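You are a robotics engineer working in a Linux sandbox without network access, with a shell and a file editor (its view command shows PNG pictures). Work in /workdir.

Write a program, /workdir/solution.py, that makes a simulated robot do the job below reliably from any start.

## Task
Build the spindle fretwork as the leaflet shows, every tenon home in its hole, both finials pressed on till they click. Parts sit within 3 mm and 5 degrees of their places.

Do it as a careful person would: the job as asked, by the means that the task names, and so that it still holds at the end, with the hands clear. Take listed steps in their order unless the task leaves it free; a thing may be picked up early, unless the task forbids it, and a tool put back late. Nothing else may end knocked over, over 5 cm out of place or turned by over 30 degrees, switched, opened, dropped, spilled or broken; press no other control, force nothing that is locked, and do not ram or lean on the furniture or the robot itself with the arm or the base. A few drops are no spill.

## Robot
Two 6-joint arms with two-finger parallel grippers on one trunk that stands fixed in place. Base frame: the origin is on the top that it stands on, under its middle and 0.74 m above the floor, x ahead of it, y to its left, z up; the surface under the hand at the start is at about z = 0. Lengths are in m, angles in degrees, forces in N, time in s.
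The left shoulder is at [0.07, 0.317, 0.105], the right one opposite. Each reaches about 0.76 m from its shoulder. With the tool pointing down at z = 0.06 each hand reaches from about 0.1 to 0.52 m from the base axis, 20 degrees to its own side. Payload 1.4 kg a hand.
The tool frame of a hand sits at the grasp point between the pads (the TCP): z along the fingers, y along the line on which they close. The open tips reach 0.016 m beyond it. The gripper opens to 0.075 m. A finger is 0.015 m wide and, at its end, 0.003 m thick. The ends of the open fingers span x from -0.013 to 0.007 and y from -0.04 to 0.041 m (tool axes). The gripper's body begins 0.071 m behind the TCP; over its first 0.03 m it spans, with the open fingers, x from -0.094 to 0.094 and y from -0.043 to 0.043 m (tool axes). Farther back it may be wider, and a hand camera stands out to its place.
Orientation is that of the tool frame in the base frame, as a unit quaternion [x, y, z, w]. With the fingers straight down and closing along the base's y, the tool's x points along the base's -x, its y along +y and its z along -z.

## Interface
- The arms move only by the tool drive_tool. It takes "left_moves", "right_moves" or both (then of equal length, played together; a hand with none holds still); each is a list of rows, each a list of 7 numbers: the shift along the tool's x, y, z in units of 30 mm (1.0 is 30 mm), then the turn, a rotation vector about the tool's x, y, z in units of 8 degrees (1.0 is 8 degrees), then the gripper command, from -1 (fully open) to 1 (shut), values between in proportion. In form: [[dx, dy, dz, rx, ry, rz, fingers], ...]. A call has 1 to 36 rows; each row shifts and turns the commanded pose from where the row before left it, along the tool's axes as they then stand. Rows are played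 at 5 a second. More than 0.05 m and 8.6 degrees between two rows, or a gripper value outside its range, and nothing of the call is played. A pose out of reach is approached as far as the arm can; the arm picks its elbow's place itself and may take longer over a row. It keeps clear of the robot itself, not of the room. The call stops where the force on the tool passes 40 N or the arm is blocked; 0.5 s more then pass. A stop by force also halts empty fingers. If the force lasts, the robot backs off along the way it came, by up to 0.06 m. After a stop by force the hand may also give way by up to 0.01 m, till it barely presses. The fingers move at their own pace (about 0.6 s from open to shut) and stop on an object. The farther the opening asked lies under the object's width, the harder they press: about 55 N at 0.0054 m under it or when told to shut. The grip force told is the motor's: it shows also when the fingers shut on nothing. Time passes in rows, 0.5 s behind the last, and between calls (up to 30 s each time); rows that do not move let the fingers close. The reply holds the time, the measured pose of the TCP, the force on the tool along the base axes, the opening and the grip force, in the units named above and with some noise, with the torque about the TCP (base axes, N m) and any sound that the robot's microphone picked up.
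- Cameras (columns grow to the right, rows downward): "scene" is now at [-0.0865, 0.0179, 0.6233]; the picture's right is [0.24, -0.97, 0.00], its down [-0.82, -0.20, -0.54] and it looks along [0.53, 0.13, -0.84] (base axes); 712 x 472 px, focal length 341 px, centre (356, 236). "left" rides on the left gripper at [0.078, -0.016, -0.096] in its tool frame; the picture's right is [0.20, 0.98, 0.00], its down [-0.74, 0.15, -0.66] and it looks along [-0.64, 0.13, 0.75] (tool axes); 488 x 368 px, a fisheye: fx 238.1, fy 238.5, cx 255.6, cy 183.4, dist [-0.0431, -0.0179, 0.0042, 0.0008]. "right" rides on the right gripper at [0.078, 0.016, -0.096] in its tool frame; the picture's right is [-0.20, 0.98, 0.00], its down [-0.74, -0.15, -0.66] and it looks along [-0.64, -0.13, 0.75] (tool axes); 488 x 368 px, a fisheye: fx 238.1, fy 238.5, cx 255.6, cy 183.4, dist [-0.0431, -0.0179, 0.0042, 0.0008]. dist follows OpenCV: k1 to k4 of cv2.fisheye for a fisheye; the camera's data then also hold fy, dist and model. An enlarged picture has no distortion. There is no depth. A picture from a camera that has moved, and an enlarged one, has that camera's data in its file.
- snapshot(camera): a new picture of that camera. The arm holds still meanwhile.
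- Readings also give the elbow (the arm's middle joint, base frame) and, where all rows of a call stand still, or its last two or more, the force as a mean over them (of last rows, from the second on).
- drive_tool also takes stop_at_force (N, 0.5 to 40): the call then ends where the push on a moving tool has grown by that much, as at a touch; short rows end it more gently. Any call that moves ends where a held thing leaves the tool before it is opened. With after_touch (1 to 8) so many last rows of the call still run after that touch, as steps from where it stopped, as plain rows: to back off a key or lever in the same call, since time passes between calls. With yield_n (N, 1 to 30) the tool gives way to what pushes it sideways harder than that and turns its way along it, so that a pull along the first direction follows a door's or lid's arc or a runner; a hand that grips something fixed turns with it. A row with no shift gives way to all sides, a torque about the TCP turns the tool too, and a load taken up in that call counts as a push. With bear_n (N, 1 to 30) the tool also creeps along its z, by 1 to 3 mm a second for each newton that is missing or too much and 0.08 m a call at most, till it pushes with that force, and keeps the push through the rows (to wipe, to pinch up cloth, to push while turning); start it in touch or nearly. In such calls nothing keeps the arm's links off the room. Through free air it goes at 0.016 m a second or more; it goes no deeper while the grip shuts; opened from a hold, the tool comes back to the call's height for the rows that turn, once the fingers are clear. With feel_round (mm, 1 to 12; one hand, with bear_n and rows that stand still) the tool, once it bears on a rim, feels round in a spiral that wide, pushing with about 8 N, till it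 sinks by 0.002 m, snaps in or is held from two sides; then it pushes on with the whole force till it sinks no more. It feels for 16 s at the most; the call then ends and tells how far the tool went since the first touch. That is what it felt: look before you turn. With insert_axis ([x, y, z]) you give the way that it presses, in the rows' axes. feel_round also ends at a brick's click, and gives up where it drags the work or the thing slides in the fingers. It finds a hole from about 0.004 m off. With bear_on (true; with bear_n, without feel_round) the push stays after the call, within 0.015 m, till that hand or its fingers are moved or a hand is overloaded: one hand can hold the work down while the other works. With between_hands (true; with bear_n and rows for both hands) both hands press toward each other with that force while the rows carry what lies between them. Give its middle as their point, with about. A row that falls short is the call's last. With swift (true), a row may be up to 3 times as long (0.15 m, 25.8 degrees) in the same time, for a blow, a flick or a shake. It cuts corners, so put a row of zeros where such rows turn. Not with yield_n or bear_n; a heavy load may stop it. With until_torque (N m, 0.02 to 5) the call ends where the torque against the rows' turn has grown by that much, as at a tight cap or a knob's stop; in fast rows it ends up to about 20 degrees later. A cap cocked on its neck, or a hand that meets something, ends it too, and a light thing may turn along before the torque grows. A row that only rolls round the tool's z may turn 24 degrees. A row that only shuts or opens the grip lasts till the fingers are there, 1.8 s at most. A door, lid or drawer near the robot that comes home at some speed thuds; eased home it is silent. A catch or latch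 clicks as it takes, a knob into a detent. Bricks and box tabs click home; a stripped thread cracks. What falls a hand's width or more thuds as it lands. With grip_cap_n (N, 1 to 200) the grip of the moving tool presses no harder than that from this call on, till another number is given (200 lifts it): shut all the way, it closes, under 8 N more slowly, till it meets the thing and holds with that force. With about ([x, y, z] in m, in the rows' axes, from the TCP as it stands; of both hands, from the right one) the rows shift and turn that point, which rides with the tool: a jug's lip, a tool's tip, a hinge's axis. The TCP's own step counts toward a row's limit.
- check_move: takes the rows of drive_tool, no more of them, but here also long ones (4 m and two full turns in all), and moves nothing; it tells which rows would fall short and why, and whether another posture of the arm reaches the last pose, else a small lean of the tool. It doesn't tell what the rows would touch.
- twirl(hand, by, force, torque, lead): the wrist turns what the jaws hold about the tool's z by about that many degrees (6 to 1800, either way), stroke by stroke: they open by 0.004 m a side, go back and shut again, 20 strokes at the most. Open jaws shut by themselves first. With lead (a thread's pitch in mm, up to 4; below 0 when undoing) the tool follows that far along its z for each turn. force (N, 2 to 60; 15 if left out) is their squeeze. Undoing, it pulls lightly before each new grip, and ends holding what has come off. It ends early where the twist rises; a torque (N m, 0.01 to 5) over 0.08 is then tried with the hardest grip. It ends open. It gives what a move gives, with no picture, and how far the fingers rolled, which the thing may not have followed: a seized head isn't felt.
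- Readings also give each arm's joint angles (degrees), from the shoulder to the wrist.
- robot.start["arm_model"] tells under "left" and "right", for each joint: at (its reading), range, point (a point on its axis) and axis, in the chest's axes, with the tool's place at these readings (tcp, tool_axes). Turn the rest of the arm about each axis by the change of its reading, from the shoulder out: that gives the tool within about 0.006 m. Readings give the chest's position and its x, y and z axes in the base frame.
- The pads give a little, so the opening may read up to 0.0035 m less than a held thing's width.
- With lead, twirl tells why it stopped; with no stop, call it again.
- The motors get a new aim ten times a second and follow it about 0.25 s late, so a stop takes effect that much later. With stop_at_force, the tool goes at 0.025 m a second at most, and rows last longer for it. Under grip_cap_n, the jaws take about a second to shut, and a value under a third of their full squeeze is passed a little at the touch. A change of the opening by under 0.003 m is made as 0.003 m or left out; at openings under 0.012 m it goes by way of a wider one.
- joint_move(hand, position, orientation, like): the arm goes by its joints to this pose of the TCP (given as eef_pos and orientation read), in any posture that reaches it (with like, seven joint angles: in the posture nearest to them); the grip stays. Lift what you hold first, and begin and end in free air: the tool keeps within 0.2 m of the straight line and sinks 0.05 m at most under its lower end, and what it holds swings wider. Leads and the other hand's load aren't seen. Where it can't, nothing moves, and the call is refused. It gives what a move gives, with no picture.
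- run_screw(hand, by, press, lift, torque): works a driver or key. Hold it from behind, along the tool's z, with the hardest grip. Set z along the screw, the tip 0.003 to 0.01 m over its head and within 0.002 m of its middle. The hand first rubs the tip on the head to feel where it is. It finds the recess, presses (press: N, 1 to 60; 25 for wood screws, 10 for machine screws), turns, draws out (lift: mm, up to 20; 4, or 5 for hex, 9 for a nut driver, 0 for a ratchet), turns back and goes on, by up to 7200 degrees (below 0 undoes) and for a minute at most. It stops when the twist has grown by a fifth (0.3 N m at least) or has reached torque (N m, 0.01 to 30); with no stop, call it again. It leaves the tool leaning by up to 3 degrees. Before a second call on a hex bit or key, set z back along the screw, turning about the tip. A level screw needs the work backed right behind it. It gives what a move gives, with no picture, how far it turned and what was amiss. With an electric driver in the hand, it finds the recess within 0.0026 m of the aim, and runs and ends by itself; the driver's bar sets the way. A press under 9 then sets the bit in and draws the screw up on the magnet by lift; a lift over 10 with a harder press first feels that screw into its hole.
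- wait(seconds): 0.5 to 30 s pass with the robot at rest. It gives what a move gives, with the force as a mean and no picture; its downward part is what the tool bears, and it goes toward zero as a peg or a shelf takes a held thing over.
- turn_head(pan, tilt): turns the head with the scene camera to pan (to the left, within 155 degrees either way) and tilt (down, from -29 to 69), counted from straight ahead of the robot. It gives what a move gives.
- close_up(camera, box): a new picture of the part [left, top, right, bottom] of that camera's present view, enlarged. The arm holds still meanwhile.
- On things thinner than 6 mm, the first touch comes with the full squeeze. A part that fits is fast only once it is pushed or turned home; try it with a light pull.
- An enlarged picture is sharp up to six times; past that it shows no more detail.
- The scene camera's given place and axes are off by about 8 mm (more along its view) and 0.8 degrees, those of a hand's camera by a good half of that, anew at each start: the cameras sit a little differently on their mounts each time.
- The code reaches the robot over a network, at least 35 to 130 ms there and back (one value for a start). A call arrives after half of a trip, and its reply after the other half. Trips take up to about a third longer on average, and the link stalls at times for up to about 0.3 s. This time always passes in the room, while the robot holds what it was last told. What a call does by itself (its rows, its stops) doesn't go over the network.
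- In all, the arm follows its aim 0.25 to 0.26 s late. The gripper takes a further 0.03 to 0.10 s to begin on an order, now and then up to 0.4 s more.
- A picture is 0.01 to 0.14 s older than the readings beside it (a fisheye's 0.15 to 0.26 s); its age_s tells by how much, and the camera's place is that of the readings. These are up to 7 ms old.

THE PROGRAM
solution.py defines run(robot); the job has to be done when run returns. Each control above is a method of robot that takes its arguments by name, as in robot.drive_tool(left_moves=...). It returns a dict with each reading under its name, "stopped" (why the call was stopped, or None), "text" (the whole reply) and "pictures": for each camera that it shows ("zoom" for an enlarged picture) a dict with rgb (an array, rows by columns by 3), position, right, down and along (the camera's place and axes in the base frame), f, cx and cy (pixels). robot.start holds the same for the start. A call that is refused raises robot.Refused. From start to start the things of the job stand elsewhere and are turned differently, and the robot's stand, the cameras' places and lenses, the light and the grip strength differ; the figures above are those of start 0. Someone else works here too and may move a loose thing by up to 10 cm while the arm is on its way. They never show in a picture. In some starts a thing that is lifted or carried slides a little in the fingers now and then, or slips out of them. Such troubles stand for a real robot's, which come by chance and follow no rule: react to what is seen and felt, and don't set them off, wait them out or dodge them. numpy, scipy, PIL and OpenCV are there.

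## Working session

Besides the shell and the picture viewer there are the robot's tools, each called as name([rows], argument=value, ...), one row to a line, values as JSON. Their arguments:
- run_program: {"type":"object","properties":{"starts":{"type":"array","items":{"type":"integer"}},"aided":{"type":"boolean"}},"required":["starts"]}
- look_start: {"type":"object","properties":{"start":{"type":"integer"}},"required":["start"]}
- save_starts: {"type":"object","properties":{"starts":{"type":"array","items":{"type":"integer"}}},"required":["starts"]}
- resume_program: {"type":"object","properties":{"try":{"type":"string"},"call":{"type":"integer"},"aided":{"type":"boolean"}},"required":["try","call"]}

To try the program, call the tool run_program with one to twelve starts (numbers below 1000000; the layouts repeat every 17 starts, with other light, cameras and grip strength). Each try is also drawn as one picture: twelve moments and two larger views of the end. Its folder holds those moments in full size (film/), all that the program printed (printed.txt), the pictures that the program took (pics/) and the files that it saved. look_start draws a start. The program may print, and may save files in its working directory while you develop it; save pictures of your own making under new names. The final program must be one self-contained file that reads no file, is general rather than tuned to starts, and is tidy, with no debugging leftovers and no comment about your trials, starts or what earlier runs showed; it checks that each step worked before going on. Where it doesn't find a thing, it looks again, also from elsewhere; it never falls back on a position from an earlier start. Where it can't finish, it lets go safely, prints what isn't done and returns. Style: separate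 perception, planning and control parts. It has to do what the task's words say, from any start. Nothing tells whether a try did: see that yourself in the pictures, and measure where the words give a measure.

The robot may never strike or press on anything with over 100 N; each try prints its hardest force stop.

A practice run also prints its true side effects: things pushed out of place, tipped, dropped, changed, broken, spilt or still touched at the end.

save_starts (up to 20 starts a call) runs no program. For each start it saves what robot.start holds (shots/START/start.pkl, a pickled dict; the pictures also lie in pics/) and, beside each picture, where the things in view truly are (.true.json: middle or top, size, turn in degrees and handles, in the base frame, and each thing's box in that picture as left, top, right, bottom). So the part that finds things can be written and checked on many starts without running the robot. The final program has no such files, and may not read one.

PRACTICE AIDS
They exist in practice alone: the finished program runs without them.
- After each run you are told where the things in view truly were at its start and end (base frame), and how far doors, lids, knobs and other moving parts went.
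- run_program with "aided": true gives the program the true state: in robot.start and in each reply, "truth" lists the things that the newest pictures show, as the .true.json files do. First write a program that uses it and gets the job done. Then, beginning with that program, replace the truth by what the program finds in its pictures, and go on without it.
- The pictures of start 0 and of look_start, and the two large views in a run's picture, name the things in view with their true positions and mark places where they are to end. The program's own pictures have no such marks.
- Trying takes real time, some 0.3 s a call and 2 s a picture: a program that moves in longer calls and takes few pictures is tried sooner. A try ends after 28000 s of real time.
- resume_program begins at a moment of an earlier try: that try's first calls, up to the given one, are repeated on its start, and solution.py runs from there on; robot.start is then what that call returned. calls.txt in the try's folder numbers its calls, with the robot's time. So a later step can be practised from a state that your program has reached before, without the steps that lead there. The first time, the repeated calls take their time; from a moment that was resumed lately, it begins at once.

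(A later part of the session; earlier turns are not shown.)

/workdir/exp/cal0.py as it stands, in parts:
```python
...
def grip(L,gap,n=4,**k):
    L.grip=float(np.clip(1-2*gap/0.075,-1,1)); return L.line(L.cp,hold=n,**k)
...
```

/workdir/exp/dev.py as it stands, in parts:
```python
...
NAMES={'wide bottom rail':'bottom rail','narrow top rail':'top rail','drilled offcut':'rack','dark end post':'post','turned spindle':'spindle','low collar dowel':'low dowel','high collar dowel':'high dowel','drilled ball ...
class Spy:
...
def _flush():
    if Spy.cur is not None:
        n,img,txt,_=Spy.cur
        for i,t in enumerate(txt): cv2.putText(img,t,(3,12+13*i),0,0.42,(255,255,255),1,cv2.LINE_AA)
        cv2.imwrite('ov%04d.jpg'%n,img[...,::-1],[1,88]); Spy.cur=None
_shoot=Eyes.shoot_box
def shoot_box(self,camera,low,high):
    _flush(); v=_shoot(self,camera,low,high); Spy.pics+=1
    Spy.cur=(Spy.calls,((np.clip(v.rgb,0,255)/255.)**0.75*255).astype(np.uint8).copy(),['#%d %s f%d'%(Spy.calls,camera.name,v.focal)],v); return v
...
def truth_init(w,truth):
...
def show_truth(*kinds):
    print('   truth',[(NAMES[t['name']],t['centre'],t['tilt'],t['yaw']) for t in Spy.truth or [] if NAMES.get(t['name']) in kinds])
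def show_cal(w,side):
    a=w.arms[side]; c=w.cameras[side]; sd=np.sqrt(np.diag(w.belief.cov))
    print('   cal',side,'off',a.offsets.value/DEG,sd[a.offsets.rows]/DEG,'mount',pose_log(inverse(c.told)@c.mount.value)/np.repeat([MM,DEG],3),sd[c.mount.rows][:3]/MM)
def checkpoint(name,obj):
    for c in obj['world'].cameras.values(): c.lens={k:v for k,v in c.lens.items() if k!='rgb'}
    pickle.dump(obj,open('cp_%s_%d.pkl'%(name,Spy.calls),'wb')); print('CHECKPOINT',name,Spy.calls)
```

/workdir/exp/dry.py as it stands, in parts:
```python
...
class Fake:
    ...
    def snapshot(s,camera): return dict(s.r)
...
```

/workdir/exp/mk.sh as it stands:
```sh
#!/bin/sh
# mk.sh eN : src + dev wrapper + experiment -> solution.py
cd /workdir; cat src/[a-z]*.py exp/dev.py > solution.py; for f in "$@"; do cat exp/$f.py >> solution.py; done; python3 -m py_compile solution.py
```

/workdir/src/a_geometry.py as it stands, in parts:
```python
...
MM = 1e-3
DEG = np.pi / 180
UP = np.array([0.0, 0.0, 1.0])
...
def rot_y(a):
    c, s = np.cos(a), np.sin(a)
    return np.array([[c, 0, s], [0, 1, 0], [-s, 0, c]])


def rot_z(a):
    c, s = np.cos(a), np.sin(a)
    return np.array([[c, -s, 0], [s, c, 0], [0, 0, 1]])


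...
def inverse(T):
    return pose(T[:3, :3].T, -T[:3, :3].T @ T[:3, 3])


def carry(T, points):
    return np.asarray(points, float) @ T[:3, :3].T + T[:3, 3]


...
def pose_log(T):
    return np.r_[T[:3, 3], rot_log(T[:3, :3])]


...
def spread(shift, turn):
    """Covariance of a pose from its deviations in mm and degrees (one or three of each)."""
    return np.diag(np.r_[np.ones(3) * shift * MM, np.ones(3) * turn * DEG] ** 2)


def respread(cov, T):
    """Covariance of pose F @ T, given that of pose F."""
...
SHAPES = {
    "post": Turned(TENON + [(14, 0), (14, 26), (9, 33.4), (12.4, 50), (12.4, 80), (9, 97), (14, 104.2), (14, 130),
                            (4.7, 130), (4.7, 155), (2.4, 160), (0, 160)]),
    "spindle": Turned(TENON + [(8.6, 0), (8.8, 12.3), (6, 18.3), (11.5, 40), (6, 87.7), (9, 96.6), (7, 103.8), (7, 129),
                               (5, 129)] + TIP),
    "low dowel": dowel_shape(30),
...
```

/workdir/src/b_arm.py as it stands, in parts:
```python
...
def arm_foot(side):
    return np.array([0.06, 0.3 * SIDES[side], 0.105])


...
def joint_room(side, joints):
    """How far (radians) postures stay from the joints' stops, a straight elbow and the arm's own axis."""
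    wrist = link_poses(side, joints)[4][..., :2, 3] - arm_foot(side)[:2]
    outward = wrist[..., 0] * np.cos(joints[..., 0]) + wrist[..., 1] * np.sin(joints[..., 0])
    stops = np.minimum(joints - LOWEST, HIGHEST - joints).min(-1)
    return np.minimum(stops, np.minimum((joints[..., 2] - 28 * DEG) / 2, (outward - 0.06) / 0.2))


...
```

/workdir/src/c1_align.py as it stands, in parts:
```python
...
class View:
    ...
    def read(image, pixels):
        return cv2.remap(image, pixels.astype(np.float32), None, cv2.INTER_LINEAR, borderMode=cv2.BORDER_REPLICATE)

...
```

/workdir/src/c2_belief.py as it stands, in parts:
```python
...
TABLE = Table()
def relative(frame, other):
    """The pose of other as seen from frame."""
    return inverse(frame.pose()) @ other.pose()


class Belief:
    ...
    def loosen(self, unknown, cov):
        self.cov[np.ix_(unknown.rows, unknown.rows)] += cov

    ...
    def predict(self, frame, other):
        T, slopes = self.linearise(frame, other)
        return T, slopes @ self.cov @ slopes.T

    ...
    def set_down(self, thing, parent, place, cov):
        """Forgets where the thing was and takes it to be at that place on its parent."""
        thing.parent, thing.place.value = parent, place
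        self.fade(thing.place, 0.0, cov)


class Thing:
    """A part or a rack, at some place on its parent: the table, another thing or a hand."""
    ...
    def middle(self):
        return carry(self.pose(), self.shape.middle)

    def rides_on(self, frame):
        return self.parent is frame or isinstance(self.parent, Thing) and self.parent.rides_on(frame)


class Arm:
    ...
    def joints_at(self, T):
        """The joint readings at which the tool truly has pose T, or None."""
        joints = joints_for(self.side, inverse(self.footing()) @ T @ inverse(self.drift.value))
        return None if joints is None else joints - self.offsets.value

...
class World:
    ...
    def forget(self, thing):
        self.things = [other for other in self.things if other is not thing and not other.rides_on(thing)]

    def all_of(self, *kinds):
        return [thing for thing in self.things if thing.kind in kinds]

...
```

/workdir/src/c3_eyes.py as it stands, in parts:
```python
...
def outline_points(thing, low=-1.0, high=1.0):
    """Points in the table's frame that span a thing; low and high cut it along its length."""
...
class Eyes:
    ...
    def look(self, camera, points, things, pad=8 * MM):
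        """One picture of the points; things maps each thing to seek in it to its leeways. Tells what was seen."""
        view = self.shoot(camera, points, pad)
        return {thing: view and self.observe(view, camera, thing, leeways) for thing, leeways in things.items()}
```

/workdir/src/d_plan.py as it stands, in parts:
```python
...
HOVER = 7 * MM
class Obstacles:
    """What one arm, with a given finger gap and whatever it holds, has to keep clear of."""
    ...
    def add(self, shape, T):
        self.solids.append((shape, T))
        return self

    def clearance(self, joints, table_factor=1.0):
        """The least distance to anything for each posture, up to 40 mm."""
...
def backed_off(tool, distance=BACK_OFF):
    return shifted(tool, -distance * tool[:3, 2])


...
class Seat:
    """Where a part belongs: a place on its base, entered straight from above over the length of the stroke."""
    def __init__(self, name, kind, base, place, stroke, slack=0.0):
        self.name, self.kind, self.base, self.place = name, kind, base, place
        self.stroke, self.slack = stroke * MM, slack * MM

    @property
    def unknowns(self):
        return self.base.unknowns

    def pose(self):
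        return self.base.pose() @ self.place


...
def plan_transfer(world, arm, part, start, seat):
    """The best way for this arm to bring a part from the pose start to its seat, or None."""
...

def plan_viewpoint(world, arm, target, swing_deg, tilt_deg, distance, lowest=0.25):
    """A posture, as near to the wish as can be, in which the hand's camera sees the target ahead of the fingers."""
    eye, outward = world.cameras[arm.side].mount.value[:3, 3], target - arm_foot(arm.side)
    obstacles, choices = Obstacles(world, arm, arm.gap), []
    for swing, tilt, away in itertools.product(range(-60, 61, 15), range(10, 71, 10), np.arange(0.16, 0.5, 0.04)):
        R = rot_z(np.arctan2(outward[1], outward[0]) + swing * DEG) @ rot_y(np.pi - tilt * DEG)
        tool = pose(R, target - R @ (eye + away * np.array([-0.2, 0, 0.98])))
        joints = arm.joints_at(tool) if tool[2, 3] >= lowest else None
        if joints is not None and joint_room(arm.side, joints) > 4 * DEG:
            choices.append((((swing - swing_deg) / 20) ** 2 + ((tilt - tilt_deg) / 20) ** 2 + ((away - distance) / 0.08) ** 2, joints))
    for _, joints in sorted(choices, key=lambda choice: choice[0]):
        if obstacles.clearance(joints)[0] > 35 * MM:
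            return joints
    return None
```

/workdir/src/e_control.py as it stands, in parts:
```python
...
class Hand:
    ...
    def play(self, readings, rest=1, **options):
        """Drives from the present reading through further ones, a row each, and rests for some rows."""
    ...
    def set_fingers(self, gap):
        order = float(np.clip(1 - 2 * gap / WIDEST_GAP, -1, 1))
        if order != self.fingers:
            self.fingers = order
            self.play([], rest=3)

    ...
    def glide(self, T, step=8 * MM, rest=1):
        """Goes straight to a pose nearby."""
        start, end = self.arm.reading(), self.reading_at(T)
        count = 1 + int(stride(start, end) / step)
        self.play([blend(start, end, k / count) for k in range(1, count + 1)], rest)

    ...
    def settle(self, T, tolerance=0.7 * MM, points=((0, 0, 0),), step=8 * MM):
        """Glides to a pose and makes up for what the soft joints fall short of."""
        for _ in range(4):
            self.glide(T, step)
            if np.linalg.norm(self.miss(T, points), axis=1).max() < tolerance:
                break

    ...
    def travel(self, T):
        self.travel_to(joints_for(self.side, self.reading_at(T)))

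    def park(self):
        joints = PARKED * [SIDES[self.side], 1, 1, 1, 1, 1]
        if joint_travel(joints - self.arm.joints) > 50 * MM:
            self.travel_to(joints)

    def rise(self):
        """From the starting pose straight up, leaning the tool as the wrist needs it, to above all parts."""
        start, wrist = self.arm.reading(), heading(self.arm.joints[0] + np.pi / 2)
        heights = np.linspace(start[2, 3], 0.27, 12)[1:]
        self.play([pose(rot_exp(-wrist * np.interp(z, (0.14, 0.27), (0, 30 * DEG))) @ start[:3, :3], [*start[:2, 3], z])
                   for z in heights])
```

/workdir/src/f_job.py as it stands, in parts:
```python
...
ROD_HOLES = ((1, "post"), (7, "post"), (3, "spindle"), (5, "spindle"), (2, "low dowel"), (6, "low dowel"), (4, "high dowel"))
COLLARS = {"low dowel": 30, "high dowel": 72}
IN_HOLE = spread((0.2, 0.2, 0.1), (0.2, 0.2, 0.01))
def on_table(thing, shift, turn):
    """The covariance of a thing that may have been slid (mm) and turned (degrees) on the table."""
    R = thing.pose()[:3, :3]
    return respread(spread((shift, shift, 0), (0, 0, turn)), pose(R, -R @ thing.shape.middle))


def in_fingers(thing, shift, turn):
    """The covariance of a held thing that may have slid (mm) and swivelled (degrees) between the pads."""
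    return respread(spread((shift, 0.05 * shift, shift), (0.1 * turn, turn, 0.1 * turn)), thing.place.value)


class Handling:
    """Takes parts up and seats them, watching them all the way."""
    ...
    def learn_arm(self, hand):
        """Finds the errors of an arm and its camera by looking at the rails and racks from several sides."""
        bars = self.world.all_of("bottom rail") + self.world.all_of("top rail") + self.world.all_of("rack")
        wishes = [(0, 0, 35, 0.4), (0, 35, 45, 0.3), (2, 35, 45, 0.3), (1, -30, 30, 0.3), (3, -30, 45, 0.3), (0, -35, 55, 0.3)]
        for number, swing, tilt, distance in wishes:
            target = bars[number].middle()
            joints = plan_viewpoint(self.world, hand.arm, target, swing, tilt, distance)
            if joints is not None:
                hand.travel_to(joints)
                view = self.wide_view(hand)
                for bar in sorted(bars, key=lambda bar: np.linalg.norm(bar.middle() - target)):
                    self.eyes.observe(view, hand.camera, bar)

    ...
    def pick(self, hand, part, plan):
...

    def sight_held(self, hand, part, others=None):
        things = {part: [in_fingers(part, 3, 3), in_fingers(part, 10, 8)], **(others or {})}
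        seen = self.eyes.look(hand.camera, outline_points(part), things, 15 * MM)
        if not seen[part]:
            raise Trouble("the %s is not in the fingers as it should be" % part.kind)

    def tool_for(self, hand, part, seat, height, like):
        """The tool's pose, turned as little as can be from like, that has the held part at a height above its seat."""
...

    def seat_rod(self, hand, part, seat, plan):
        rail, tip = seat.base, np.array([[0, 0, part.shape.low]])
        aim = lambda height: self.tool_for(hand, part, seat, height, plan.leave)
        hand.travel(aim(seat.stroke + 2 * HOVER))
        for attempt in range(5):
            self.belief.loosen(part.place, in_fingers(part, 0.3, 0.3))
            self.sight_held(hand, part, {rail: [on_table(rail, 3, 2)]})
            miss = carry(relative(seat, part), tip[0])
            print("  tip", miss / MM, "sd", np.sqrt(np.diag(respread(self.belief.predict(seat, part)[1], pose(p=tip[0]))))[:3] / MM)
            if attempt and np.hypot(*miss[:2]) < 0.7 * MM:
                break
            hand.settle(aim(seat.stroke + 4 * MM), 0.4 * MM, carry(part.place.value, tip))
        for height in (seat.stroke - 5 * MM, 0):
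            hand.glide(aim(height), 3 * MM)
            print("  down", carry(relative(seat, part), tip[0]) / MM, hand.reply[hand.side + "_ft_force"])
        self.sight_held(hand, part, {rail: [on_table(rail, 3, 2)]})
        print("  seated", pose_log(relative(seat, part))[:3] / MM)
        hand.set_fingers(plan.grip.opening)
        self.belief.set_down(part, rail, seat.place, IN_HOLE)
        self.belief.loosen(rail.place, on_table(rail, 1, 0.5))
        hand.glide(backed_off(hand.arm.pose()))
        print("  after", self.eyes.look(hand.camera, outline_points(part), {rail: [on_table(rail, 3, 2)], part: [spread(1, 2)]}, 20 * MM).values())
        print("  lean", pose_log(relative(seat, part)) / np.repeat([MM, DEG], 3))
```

```bash
cd /workdir; python3 - <<'EOF'
s=open('src/f_job.py').read()
a=s.index('    def seat_rod(')
s=s[:a]+'''    def sight_seat(self, hand, part, seat):
        """Looks at the held part together with what it goes into."""
        rail = self.world.all_of("bottom rail")[0]
        others = {rail: [on_table(rail, 3, 2)]}
        near = [thing for thing in self.world.things if thing.rides_on(rail) and thing.kind != "ball"]
        near.sort(key=lambda thing: np.linalg.norm(thing.middle() - part.middle()))
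        others.update({thing: [] for thing in near[:3]})
        self.belief.loosen(part.place, in_fingers(part, 0.3, 0.3))
        self.sight_held(hand, part, others, None if seat.base is rail else outline_points(seat.base, 0.09))
        if part.kind == "top rail":
            self.eyes.look(self.scene, np.r_[outline_points(part), outline_points(rail)], {part: [], **others, **{thing: [] for thing in near}})

    def line_up(self, hand, part, seat, like):
        """Brings the leading points of the held part right above where they go in."""
        leads = part.shape.holes[[0, -1]] * [1, 1, 0] if isinstance(part.shape, Bar) else np.array([[0, 0, part.shape.low]])
        for attempt in range(6):
            self.sight_seat(hand, part, seat)
            aim, points = self.tool_for(hand, part, seat, seat.stroke + 4 * MM, like), carry(part.place.value, leads)
            miss = hand.miss(aim, points)
            print("  miss", miss / MM, "sd", np.sqrt(np.diag(respread(self.belief.predict(seat, part)[1], pose(p=leads[0]))))[:3] / MM)
            if attempt and np.linalg.norm(miss[:, :2], axis=1).max() < 0.9 * MM:
                break
            hand.settle(aim, 0.6 * MM, points)
        return leads

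    def put(self, hand, part, seat, plan, release=True):
        aim = lambda height: self.tool_for(hand, part, seat, height, plan.leave)
        hand.travel(aim(seat.stroke + HOVER))
        leads = self.line_up(hand, part, seat, plan.leave)
        for height in seat.stages:
            hand.glide(aim(height), 3 * MM)
            print("  down", height, hand.miss(aim(height), carry(part.place.value, leads)) / MM, hand.reply[hand.side + "_ft_force"])
        self.sight_seat(hand, part, seat)
        print("  seated", pose_log(relative(seat, part))[:3] / MM)
        if not release:
            return
        hand.set_fingers(plan.grip.opening)
        R = rot_z(np.pi) if relative(seat, part)[0, 0] < 0 else np.eye(3)
        self.belief.set_down(part, seat.base, seat.place @ pose(R), IN_HOLE)
        rail = self.world.all_of("bottom rail")[0]
        self.belief.loosen(rail.place, on_table(rail, 1, 0.5))
        hand.glide(backed_off(hand.arm.pose()))
        print("  after", self.eyes.look(hand.camera, outline_points(part), {rail: [on_table(rail, 3, 2)], part: [spread(1, 2), spread((1, 1, 6), 3)]}, 20 * MM).values())
        print("  lean", pose_log(inverse(pose(R)) @ relative(seat, part)) / np.repeat([MM, DEG], 3))
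'''
s=s.replace('''    def sight_held(self, hand, part, others=None):''','''    def sight_held(self, hand, part, others=None, also=None):''')
s=s.replace('''        seen = self.eyes.look(hand.camera, outline_points(part), things, 15 * MM)
''','''        points = outline_points(part) if also is None else np.r_[outline_points(part), also]
        seen = self.eyes.look(hand.camera, points, things, 15 * MM)
''')
open('src/f_job.py','w').write(s)
s=open('src/d_plan.py').read()
s=s.replace('''        self.stroke, self.slack = stroke * MM, slack * MM
''','''        self.stroke, self.slack = stroke * MM, slack * MM
        self.stages = (self.stroke - 6 * MM, self.slack)
''')
a=s.index('def plan_viewpoint')
s=s[:a]+'''def plan_viewpoint(world, arm, target, swing_deg, tilt_deg, distance, lowest=0.25):
    """A posture, as near to the wish as can be, in which the hand's camera sees the target ahead of the fingers."""
    eye, outward = world.cameras[arm.side].mount.value[:3, 3], target - arm_foot(arm.side)
    obstacles, choices = Obstacles(world, arm, arm.gap), []
    for swing, tilt, away, aside in itertools.product(range(-60, 61, 15), range(15, 66, 10), np.arange(0.2, 0.6, 0.05), (0, 18)):
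        R = rot_z(np.arctan2(outward[1], outward[0]) + swing * DEG) @ rot_y(np.pi - tilt * DEG)
        tool = pose(R, target - R @ (eye + away * rot_y(-(aside + 4) * DEG)[:, 2]))
        joints = arm.joints_at(tool) if tool[2, 3] >= lowest else None
        if joints is not None and joint_room(arm.side, joints) > 3 * DEG:
            wish = np.array([(swing - swing_deg) / 20, (tilt - tilt_deg) / 20, (away - distance) / 0.08, 1 - aside / 18])
            choices.append((wish @ wish, joints))
    for _, joints in sorted(choices, key=lambda choice: choice[0]):
        if obstacles.clearance(joints)[0] > 35 * MM:
            return joints
    return None
'''
open('src/d_plan.py','w').write(s)
s=open('exp/dev.py').read()
s=s.replace("_flush(); v=_shoot(self,camera,low,high); Spy.pics+=1","_flush(); v=_shoot(self,camera,low,high); Spy.pics+=1; open('boxes.txt','a').write('%s %s\\n'%(camera.name,' '.join(map(str,[*low,*high,v.focal,*v.centre]))))")
s+='''def restore(robot,blob):
    obj=pickle.loads(zlib.decompress(base64.b64decode(blob))); w=obj['world']
    for t in w.things:
        t.shape=SHAPES[t.kind]
    for f in list(w.things)+list(w.cameras.values()):
        if isinstance(f.parent,Table): f.parent=TABLE
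    return obj
'''
s=s.replace("""    pickle.dump(obj,open('cp_%s_%d.pkl'%(name,Spy.calls),'wb')); print('CHECKPOINT',name,Spy.calls)""","""    state={'cov':obj['world'].belief.cov}
    w=obj['world']; ref=lambda p:('t',w.things.index(p)) if isinstance(p,Thing) else ('a',p.side) if isinstance(p,Arm) else None
    state.update(values=[u.value for u in w.belief.unknowns],things=[(t.kind,ref(t.parent),w.belief.unknowns.index(t.place)) for t in w.things],
        arms={s:(a.joints,a.gap,obj['hands'][s].fingers) for s,a in w.arms.items()},cams={n:(c.lens,c.told,c.balance) for n,c in w.cameras.items()},clutter=None)
    pickle.dump(state,open('cp_%s_%d.pkl'%(name,Spy.calls),'wb')); print('CHECKPOINT',name,Spy.calls)""")
a=s.index('def restore(')
s=s[:a]+'''def restore(robot,blob,make):
    st=pickle.loads(zlib.decompress(base64.b64decode(blob)))
    robot.start=dict(robot.start); robot.start['pictures']={n:dict(c[0],rgb=np.zeros((472,712,3) if n=='scene' else (368,488,3))) for n,c in st['cams'].items()}
    H=make(robot); w=H.world
    while len(w.belief.unknowns)<len(st['values']): w.belief.add(np.eye(4),np.eye(6))
    for u,v in zip(w.belief.unknowns,st['values']): u.value=v
    w.belief.cov=st['cov']
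    for kind,ref,k in st['things']:
        t=Thing.__new__(Thing); t.kind,t.shape,t.place=kind,SHAPES[kind],w.belief.unknowns[k]; w.things.append(t)
    for t,(kind,ref,k) in zip(w.things,st['things']): t.parent=TABLE if ref is None else w.things[ref[1]] if ref[0]=='t' else w.arms[ref[1]]
    for s,(j,g,f) in st['arms'].items(): w.arms[s].joints,w.arms[s].gap,H.hands[s].fingers=j,g,f
    for n,(l,t,b) in st['cams'].items(): w.cameras[n].told,w.cameras[n].balance=t,b
    return H
def save(H,name):
    H.hands['left'].play([],1); checkpoint(name,{'world':H.world,'hands':H.hands})
def tilt_of(g): return round(180-np.degrees(np.arctan2(g.tool[0,2],g.tool[2,2]))%360)
'''
s=s.replace("for c in obj['world'].cameras.values(): c.lens={k:v for k,v in c.lens.items() if k!='rgb'}","for c in obj['world'].cameras.values(): c.lens={k:v for k,v in c.lens.items() if k!='rgb'}")
open('exp/dev.py','w').write(s)
EOF
cat > exp/common.py <<'EOF'
def refresh(H,kind):
    w=H.world; H.robot=H.eyes.robot; H.robot.snapshot(camera='scene')
    for t in [t for t in w.all_of(kind) if t.parent is TABLE]: w.forget(t)
    for t in Spy.truth:
        if NAMES.get(t['name'])==kind and t['centre'][2]<0.02:
            R=rot_z(t['yaw']*DEG)@rot_y(90*DEG if kind=='finial' else 0); T=pose(R,np.array(t['centre'])-R@SHAPES[kind].middle)
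            th=w.add(kind,TABLE,T,spread(.05,.02 if 'rail' in kind else 0.5)); w.belief.loosen(th.place,on_table(th,2,1 if 'rail' in kind else 3 if kind=='finial' else 0))
def do(H,seat,sides=('left',),release=True):
    w=H.world; rail=w.all_of('bottom rail')[0]
    for attempt in range(2):
        plans=[(plan_transfer(w,w.arms[s],p,p.pose(),seat),p) for p in w.all_of(seat.kind) if not p.rides_on(rail) for s in sides]
        plan,part=max([p for p in plans if p[0]],key=lambda p:p[0].merit); L=H.hands[plan.arm.side]
        print('PART',seat.name,seat.kind,'tilt',tilt_of(plan.grip),plan.grip.tool[:3,3]/MM,'call',Spy.calls)
        try: H.pick(L,part,plan); break
        except Trouble as t:
            print('TROUBLE',t); L.set_fingers(plan.grip.opening); L.glide(backed_off(L.arm.pose())); refresh(H,seat.kind)
    print('  gap',L.arm.gap,'inhand',pose_log(inverse(part.place.value)@inverse(plan.grip.tool))[:3]/MM)
    H.put(L,part,seat,plan,release); show_truth(seat.kind,'bottom rail'); return part,plan
def rod_at(w,hole):
    rail=w.all_of('bottom rail')[0]
    return next(t for t in w.things if t.parent is rail and np.linalg.norm(t.place.value[:3,3]-rail.shape.holes[hole-1])<0.01)
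EOF
cat > exp/e11.py <<'EOF'
def run(robot):
    robot=Spy(robot); H=Handling(robot); w=H.world; truth_init(w,Spy.truth); t0=time.process_time()
    lf=w.add('rack',TABLE,np.eye(4),spread(.01,.01)); w.things.pop()
    try:
        for h in H.hands.values(): h.rise()
        for h in H.hands.values(): h.park()
        for b in w.all_of('bottom rail','top rail','rack'): H.eyes.look(H.scene,outline_points(b),{b:[]},30*MM)
        L=H.hands['left']; H.learn_arm(L); show_cal(w,'left')
        rail=w.all_of('bottom rail')[0]
        for hole,kind in ROD_HOLES: do(H,Seat('hole %d'%hole,kind,rail,pose(p=rail.shape.holes[hole-1]),19))
        save(H,'rods')
        for hole in (2,4,6):
            rod=rod_at(w,hole); c=COLLARS[rod.kind]
            do(H,Seat('ball %d'%hole,'ball',rod,pose(p=(c+12.6)*MM*UP),143-c,max(0,94-c-12.6)))
        save(H,'balls')
        seat=Seat('top','top rail',rail,pose(p=.154*UP),30); seat.stages=(.024,.016,.007,0)
        do(H,seat)
        save(H,'top'); L.park(); robot.snapshot(camera='scene'); show_truth('top rail')
        show_cal(w,'left')
    except Trouble as t: print('TROUBLE',t)
    _flush(); print('cpu',time.process_time()-t0,'pics',Spy.pics,'calls',Spy.calls)
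EOF
exp/mk.sh common e11
```

```text
(no output)
```

run_program(starts=[0], aided=true)

```text
start 0: the program ran to its end; ended at 296 s after 211 calls; force stops 0; side effects: none; picture: runs/009_start0/film.png
truly, at the start (base frame, m): wide bottom rail middle [0.311, 0.213, 0.012], turned -89.0 degrees; dark end post middle [0.305, 0.436, 0.097], turned -91.0 degrees; low collar dowel middle [0.186, -0.058, 0.088], turned -87.0 degrees; turned spindle middle [0.437, 0.434, 0.088], turned -91.0 degrees; high collar dowel middle [0.318, -0.051, 0.088], turned -87.0 degrees; turned spindle middle [0.252, -0.055, 0.088], turned -87.0 degrees; low collar dowel middle [0.24, 0.437, 0.088], turned -91.0 degrees; dark end post middle [0.371, 0.435, 0.097], turned -91.0 degrees; drilled ball middle [0.473, 0.51, 0.013], turned 109.0 degrees; drilled ball middle [0.324, -0.166, 0.013], turned 67.0 degrees; drilled ball middle [0.162, 0.085, 0.013], turned 66.0 degrees; narrow top rail middle [0.465, 0.184, 0.009], turned -84.0 degrees; acorn finial middle [0.207, 0.026, 0.012], turned 179.0 degrees; acorn finial middle [0.397, 0.111, 0.012], turned 74.0 degrees; red twenty amp breaker middle [0.38, -0.275, 0.033], turned -90.0 degrees; yellow twenty five amp breaker middle [0.38, -0.33, 0.033], turned -90.0 degrees
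truly, at the end (base frame, m): wide bottom rail middle [0.311, 0.213, 0.012], turned -89.0 degrees; dark end post middle [0.313, 0.063, 0.095], turned -159.0 degrees; low collar dowel middle [0.312, 0.113, 0.086], turned -49.0 degrees; turned spindle middle [0.31, 0.263, 0.086], turned -115.0 degrees; high collar dowel middle [0.311, 0.213, 0.086], turned -59.0 degrees; turned spindle middle [0.311, 0.163, 0.086], turned -66.0 degrees; low collar dowel middle [0.309, 0.313, 0.086], turned -129.0 degrees; dark end post middle [0.309, 0.362, 0.095], turned -100.0 degrees; drilled ball middle [0.473, 0.51, 0.013], turned 109.0 degrees; drilled ball middle [0.324, -0.166, 0.013], turned 67.0 degrees; drilled ball middle [0.162, 0.085, 0.013], turned 66.0 degrees; narrow top rail middle [0.465, 0.184, 0.009], turned -84.0 degrees; acorn finial middle [0.207, 0.026, 0.012], turned 179.0 degrees; acorn finial middle [0.397, 0.111, 0.012], turned 74.0 degrees; drilled offcut middle [0.338, 0.435, 0.013], turned -91.0 degrees; subpanel enclosure middle [0.295, -0.54, 0.033], turned -90.0 degrees
truly, parts that move: lift crank wheel turns from 0 (shut) to 2880 (open) degrees: -0 at the start, -0 to -0 on the way, -0 at the end
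 hole 4 high dowel tilt 20 [  0.   0. 114.] call 172
    #174 l rack q0.90 n125 s6 d2.2/0.5
    #174 l high dowel q0.88 n222 s3 d1.0/0.4
    #176 l rack q0.93 n122 s2 d0.6/0.2
    #176 l high dowel q0.90 n222 s2 d0.6/0.2
    #183 l high dowel q0.81 n184 s0 d0.2/0.2
  gap 0.0088 inhand [ 0.43 -0.09 -0.02]
    #185 l high dowel q0.83 n183 s0 d0.2/0.1
    #185 l bottom rail q0.98 n41 s3 d1.7/0.2
    #185 l spindle q0.87 n172 s4 d0.7/0.4
    #185 l spindle q0.88 n186 s3 d0.4/0.3
    #185 l low dowel q0.83 n124 s0 d0.1/0.1
  miss [[-0.12 -0.88  4.01]] sd [0.16 0.16 0.25]
    #189 l high dowel q0.83 n182 s0 d0.2/0.0
    #189 l bottom rail q0.98 n40 s6 d1.0/0.3
    #189 l spindle q0.88 n172 s4 d0.8/0.2
    #189 l spindle q0.90 n186 s3 d0.3/0.3
    #189 l low dowel q0.82 n114 s0 d0.2/0.1
  miss [[ 0.51  0.92 -0.02]] sd [0.15 0.16 0.23]
    #193 l high dowel q0.83 n182 s0 d0.1/0.0
    #193 l bottom rail q0.98 n38 s1 d0.2/0.1
    #193 l spindle q0.87 n172 s2 d0.5/0.2
    #193 l spindle q0.89 n184 s3 d0.3/0.3
    #193 l low dowel q0.84 n118 s0 d0.1/0.0
  miss [[ 0.22 -0.6   0.53]] sd [0.15 0.16 0.23]
  down 0.013 [[-0.39  0.31  0.67]] [0.6, -0.7, 0.6]
  down 0.0 [[-0.25  0.69 -0.36]] [0.8, -1.2, 1.2]
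    #196 l high dowel q0.79 n170 s0 d0.1/0.1
    #196 l bottom rail q0.95 n55 s4 d0.4/0.4
    #196 l spindle q0.90 n206 s4 d0.5/0.3
    #196 l spindle q0.88 n190 s5 d0.8/0.3
  seated [-0.24 -0.2  -0.26]
    #199 l bottom rail q0.94 n69 s3 d0.4/0.4
    #199 l high dowel q0.86 n202 s3 d0.7/0.4
  after dict_values([True, True])
  lean [-0.01  0.07 -0.01  0.28 -0.01 -0.  ]
   truth [('bottom rail', [0.311, 0.213, 0.012], 0, -89.0), ('high dowel', [0.311, 0.213, 0.086], 0, -59.0)]
CHECKPOINT rods 200
PART ball 2 ball tilt 25 [-2.32  0.    4.98] call 200
    #203 l ball q0.82 n246 s49 d7.5/2.0 NO
    #203 l ball+ q0.82 n246 s48 d7.5/2.0 NO
    #203 l ball+ q0.82 n246 s48 d7.6/2.0 NO
TROUBLE the ball is not where it was
PART ball 2 ball tilt 25 [-2.32  0.    4.98] call 205
    #207 l ball q0.85 n244 s47 d7.6/1.9 NO
    #207 l ball+ q0.85 n244 s46 d7.6/1.9 NO
    #207 l ball+ q0.85 n244 s45 d7.7/1.9 NO
TROUBLE the ball is not where it was
  gap 0.0437 inhand [-328.22  613.27   -7.5 ]
    #211 l ball q0.88 n37 s3 d2.7/0.9
    #211 l bottom rail q1.00 n32 s0 d0.9/0.1
    #211 l post q0.69 n271 s3 d0.7/0.4
    #211 l low dowel q0.96 n165 s1 d0.4/0.1
  miss [[ 162.78  198.65 -179.62]] sd [0.6  1.44 1.36]
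TROUBLE the left arm cannot reach that pose
cpu 13.721961983 pics 68 calls 211
```

```bash
cd /workdir; wc -l src/*.py exp/*.py; ls runs
```

```text
   315 src/a_geometry.py
   116 src/b_arm.py
   184 src/c1_align.py
   234 src/c2_belief.py
    75 src/c3_eyes.py
   217 src/d_plan.py
   101 src/e_control.py
   134 src/f_job.py
    99 exp/base.py
    13 exp/cal0.py
    21 exp/common.py
    83 exp/dev.py
    24 exp/dry.py
    22 exp/e1.py
    17 exp/e10.py
    21 exp/e11.py
    35 exp/e2.py
    20 exp/e3.py
    32 exp/e4.py
    33 exp/e5.py
    14 exp/f3.py
    39 exp/f3b.py
    21 exp/f4.py
    24 exp/f5.py
    53 exp/f6.py
    20 exp/f7.py
    17 exp/f8.py
    15 exp/lib.py
    13 exp/mont.py
    11 exp/rect.py
    19 exp/t1.py
    23 exp/t2.py
    18 exp/t3.py
    23 exp/truthworld.py
    78 exp/vis.py
  2184 total
002_start0
003_start0
004_start0
005_start0
006_start0
007_start0
008_start0
009_start0
```

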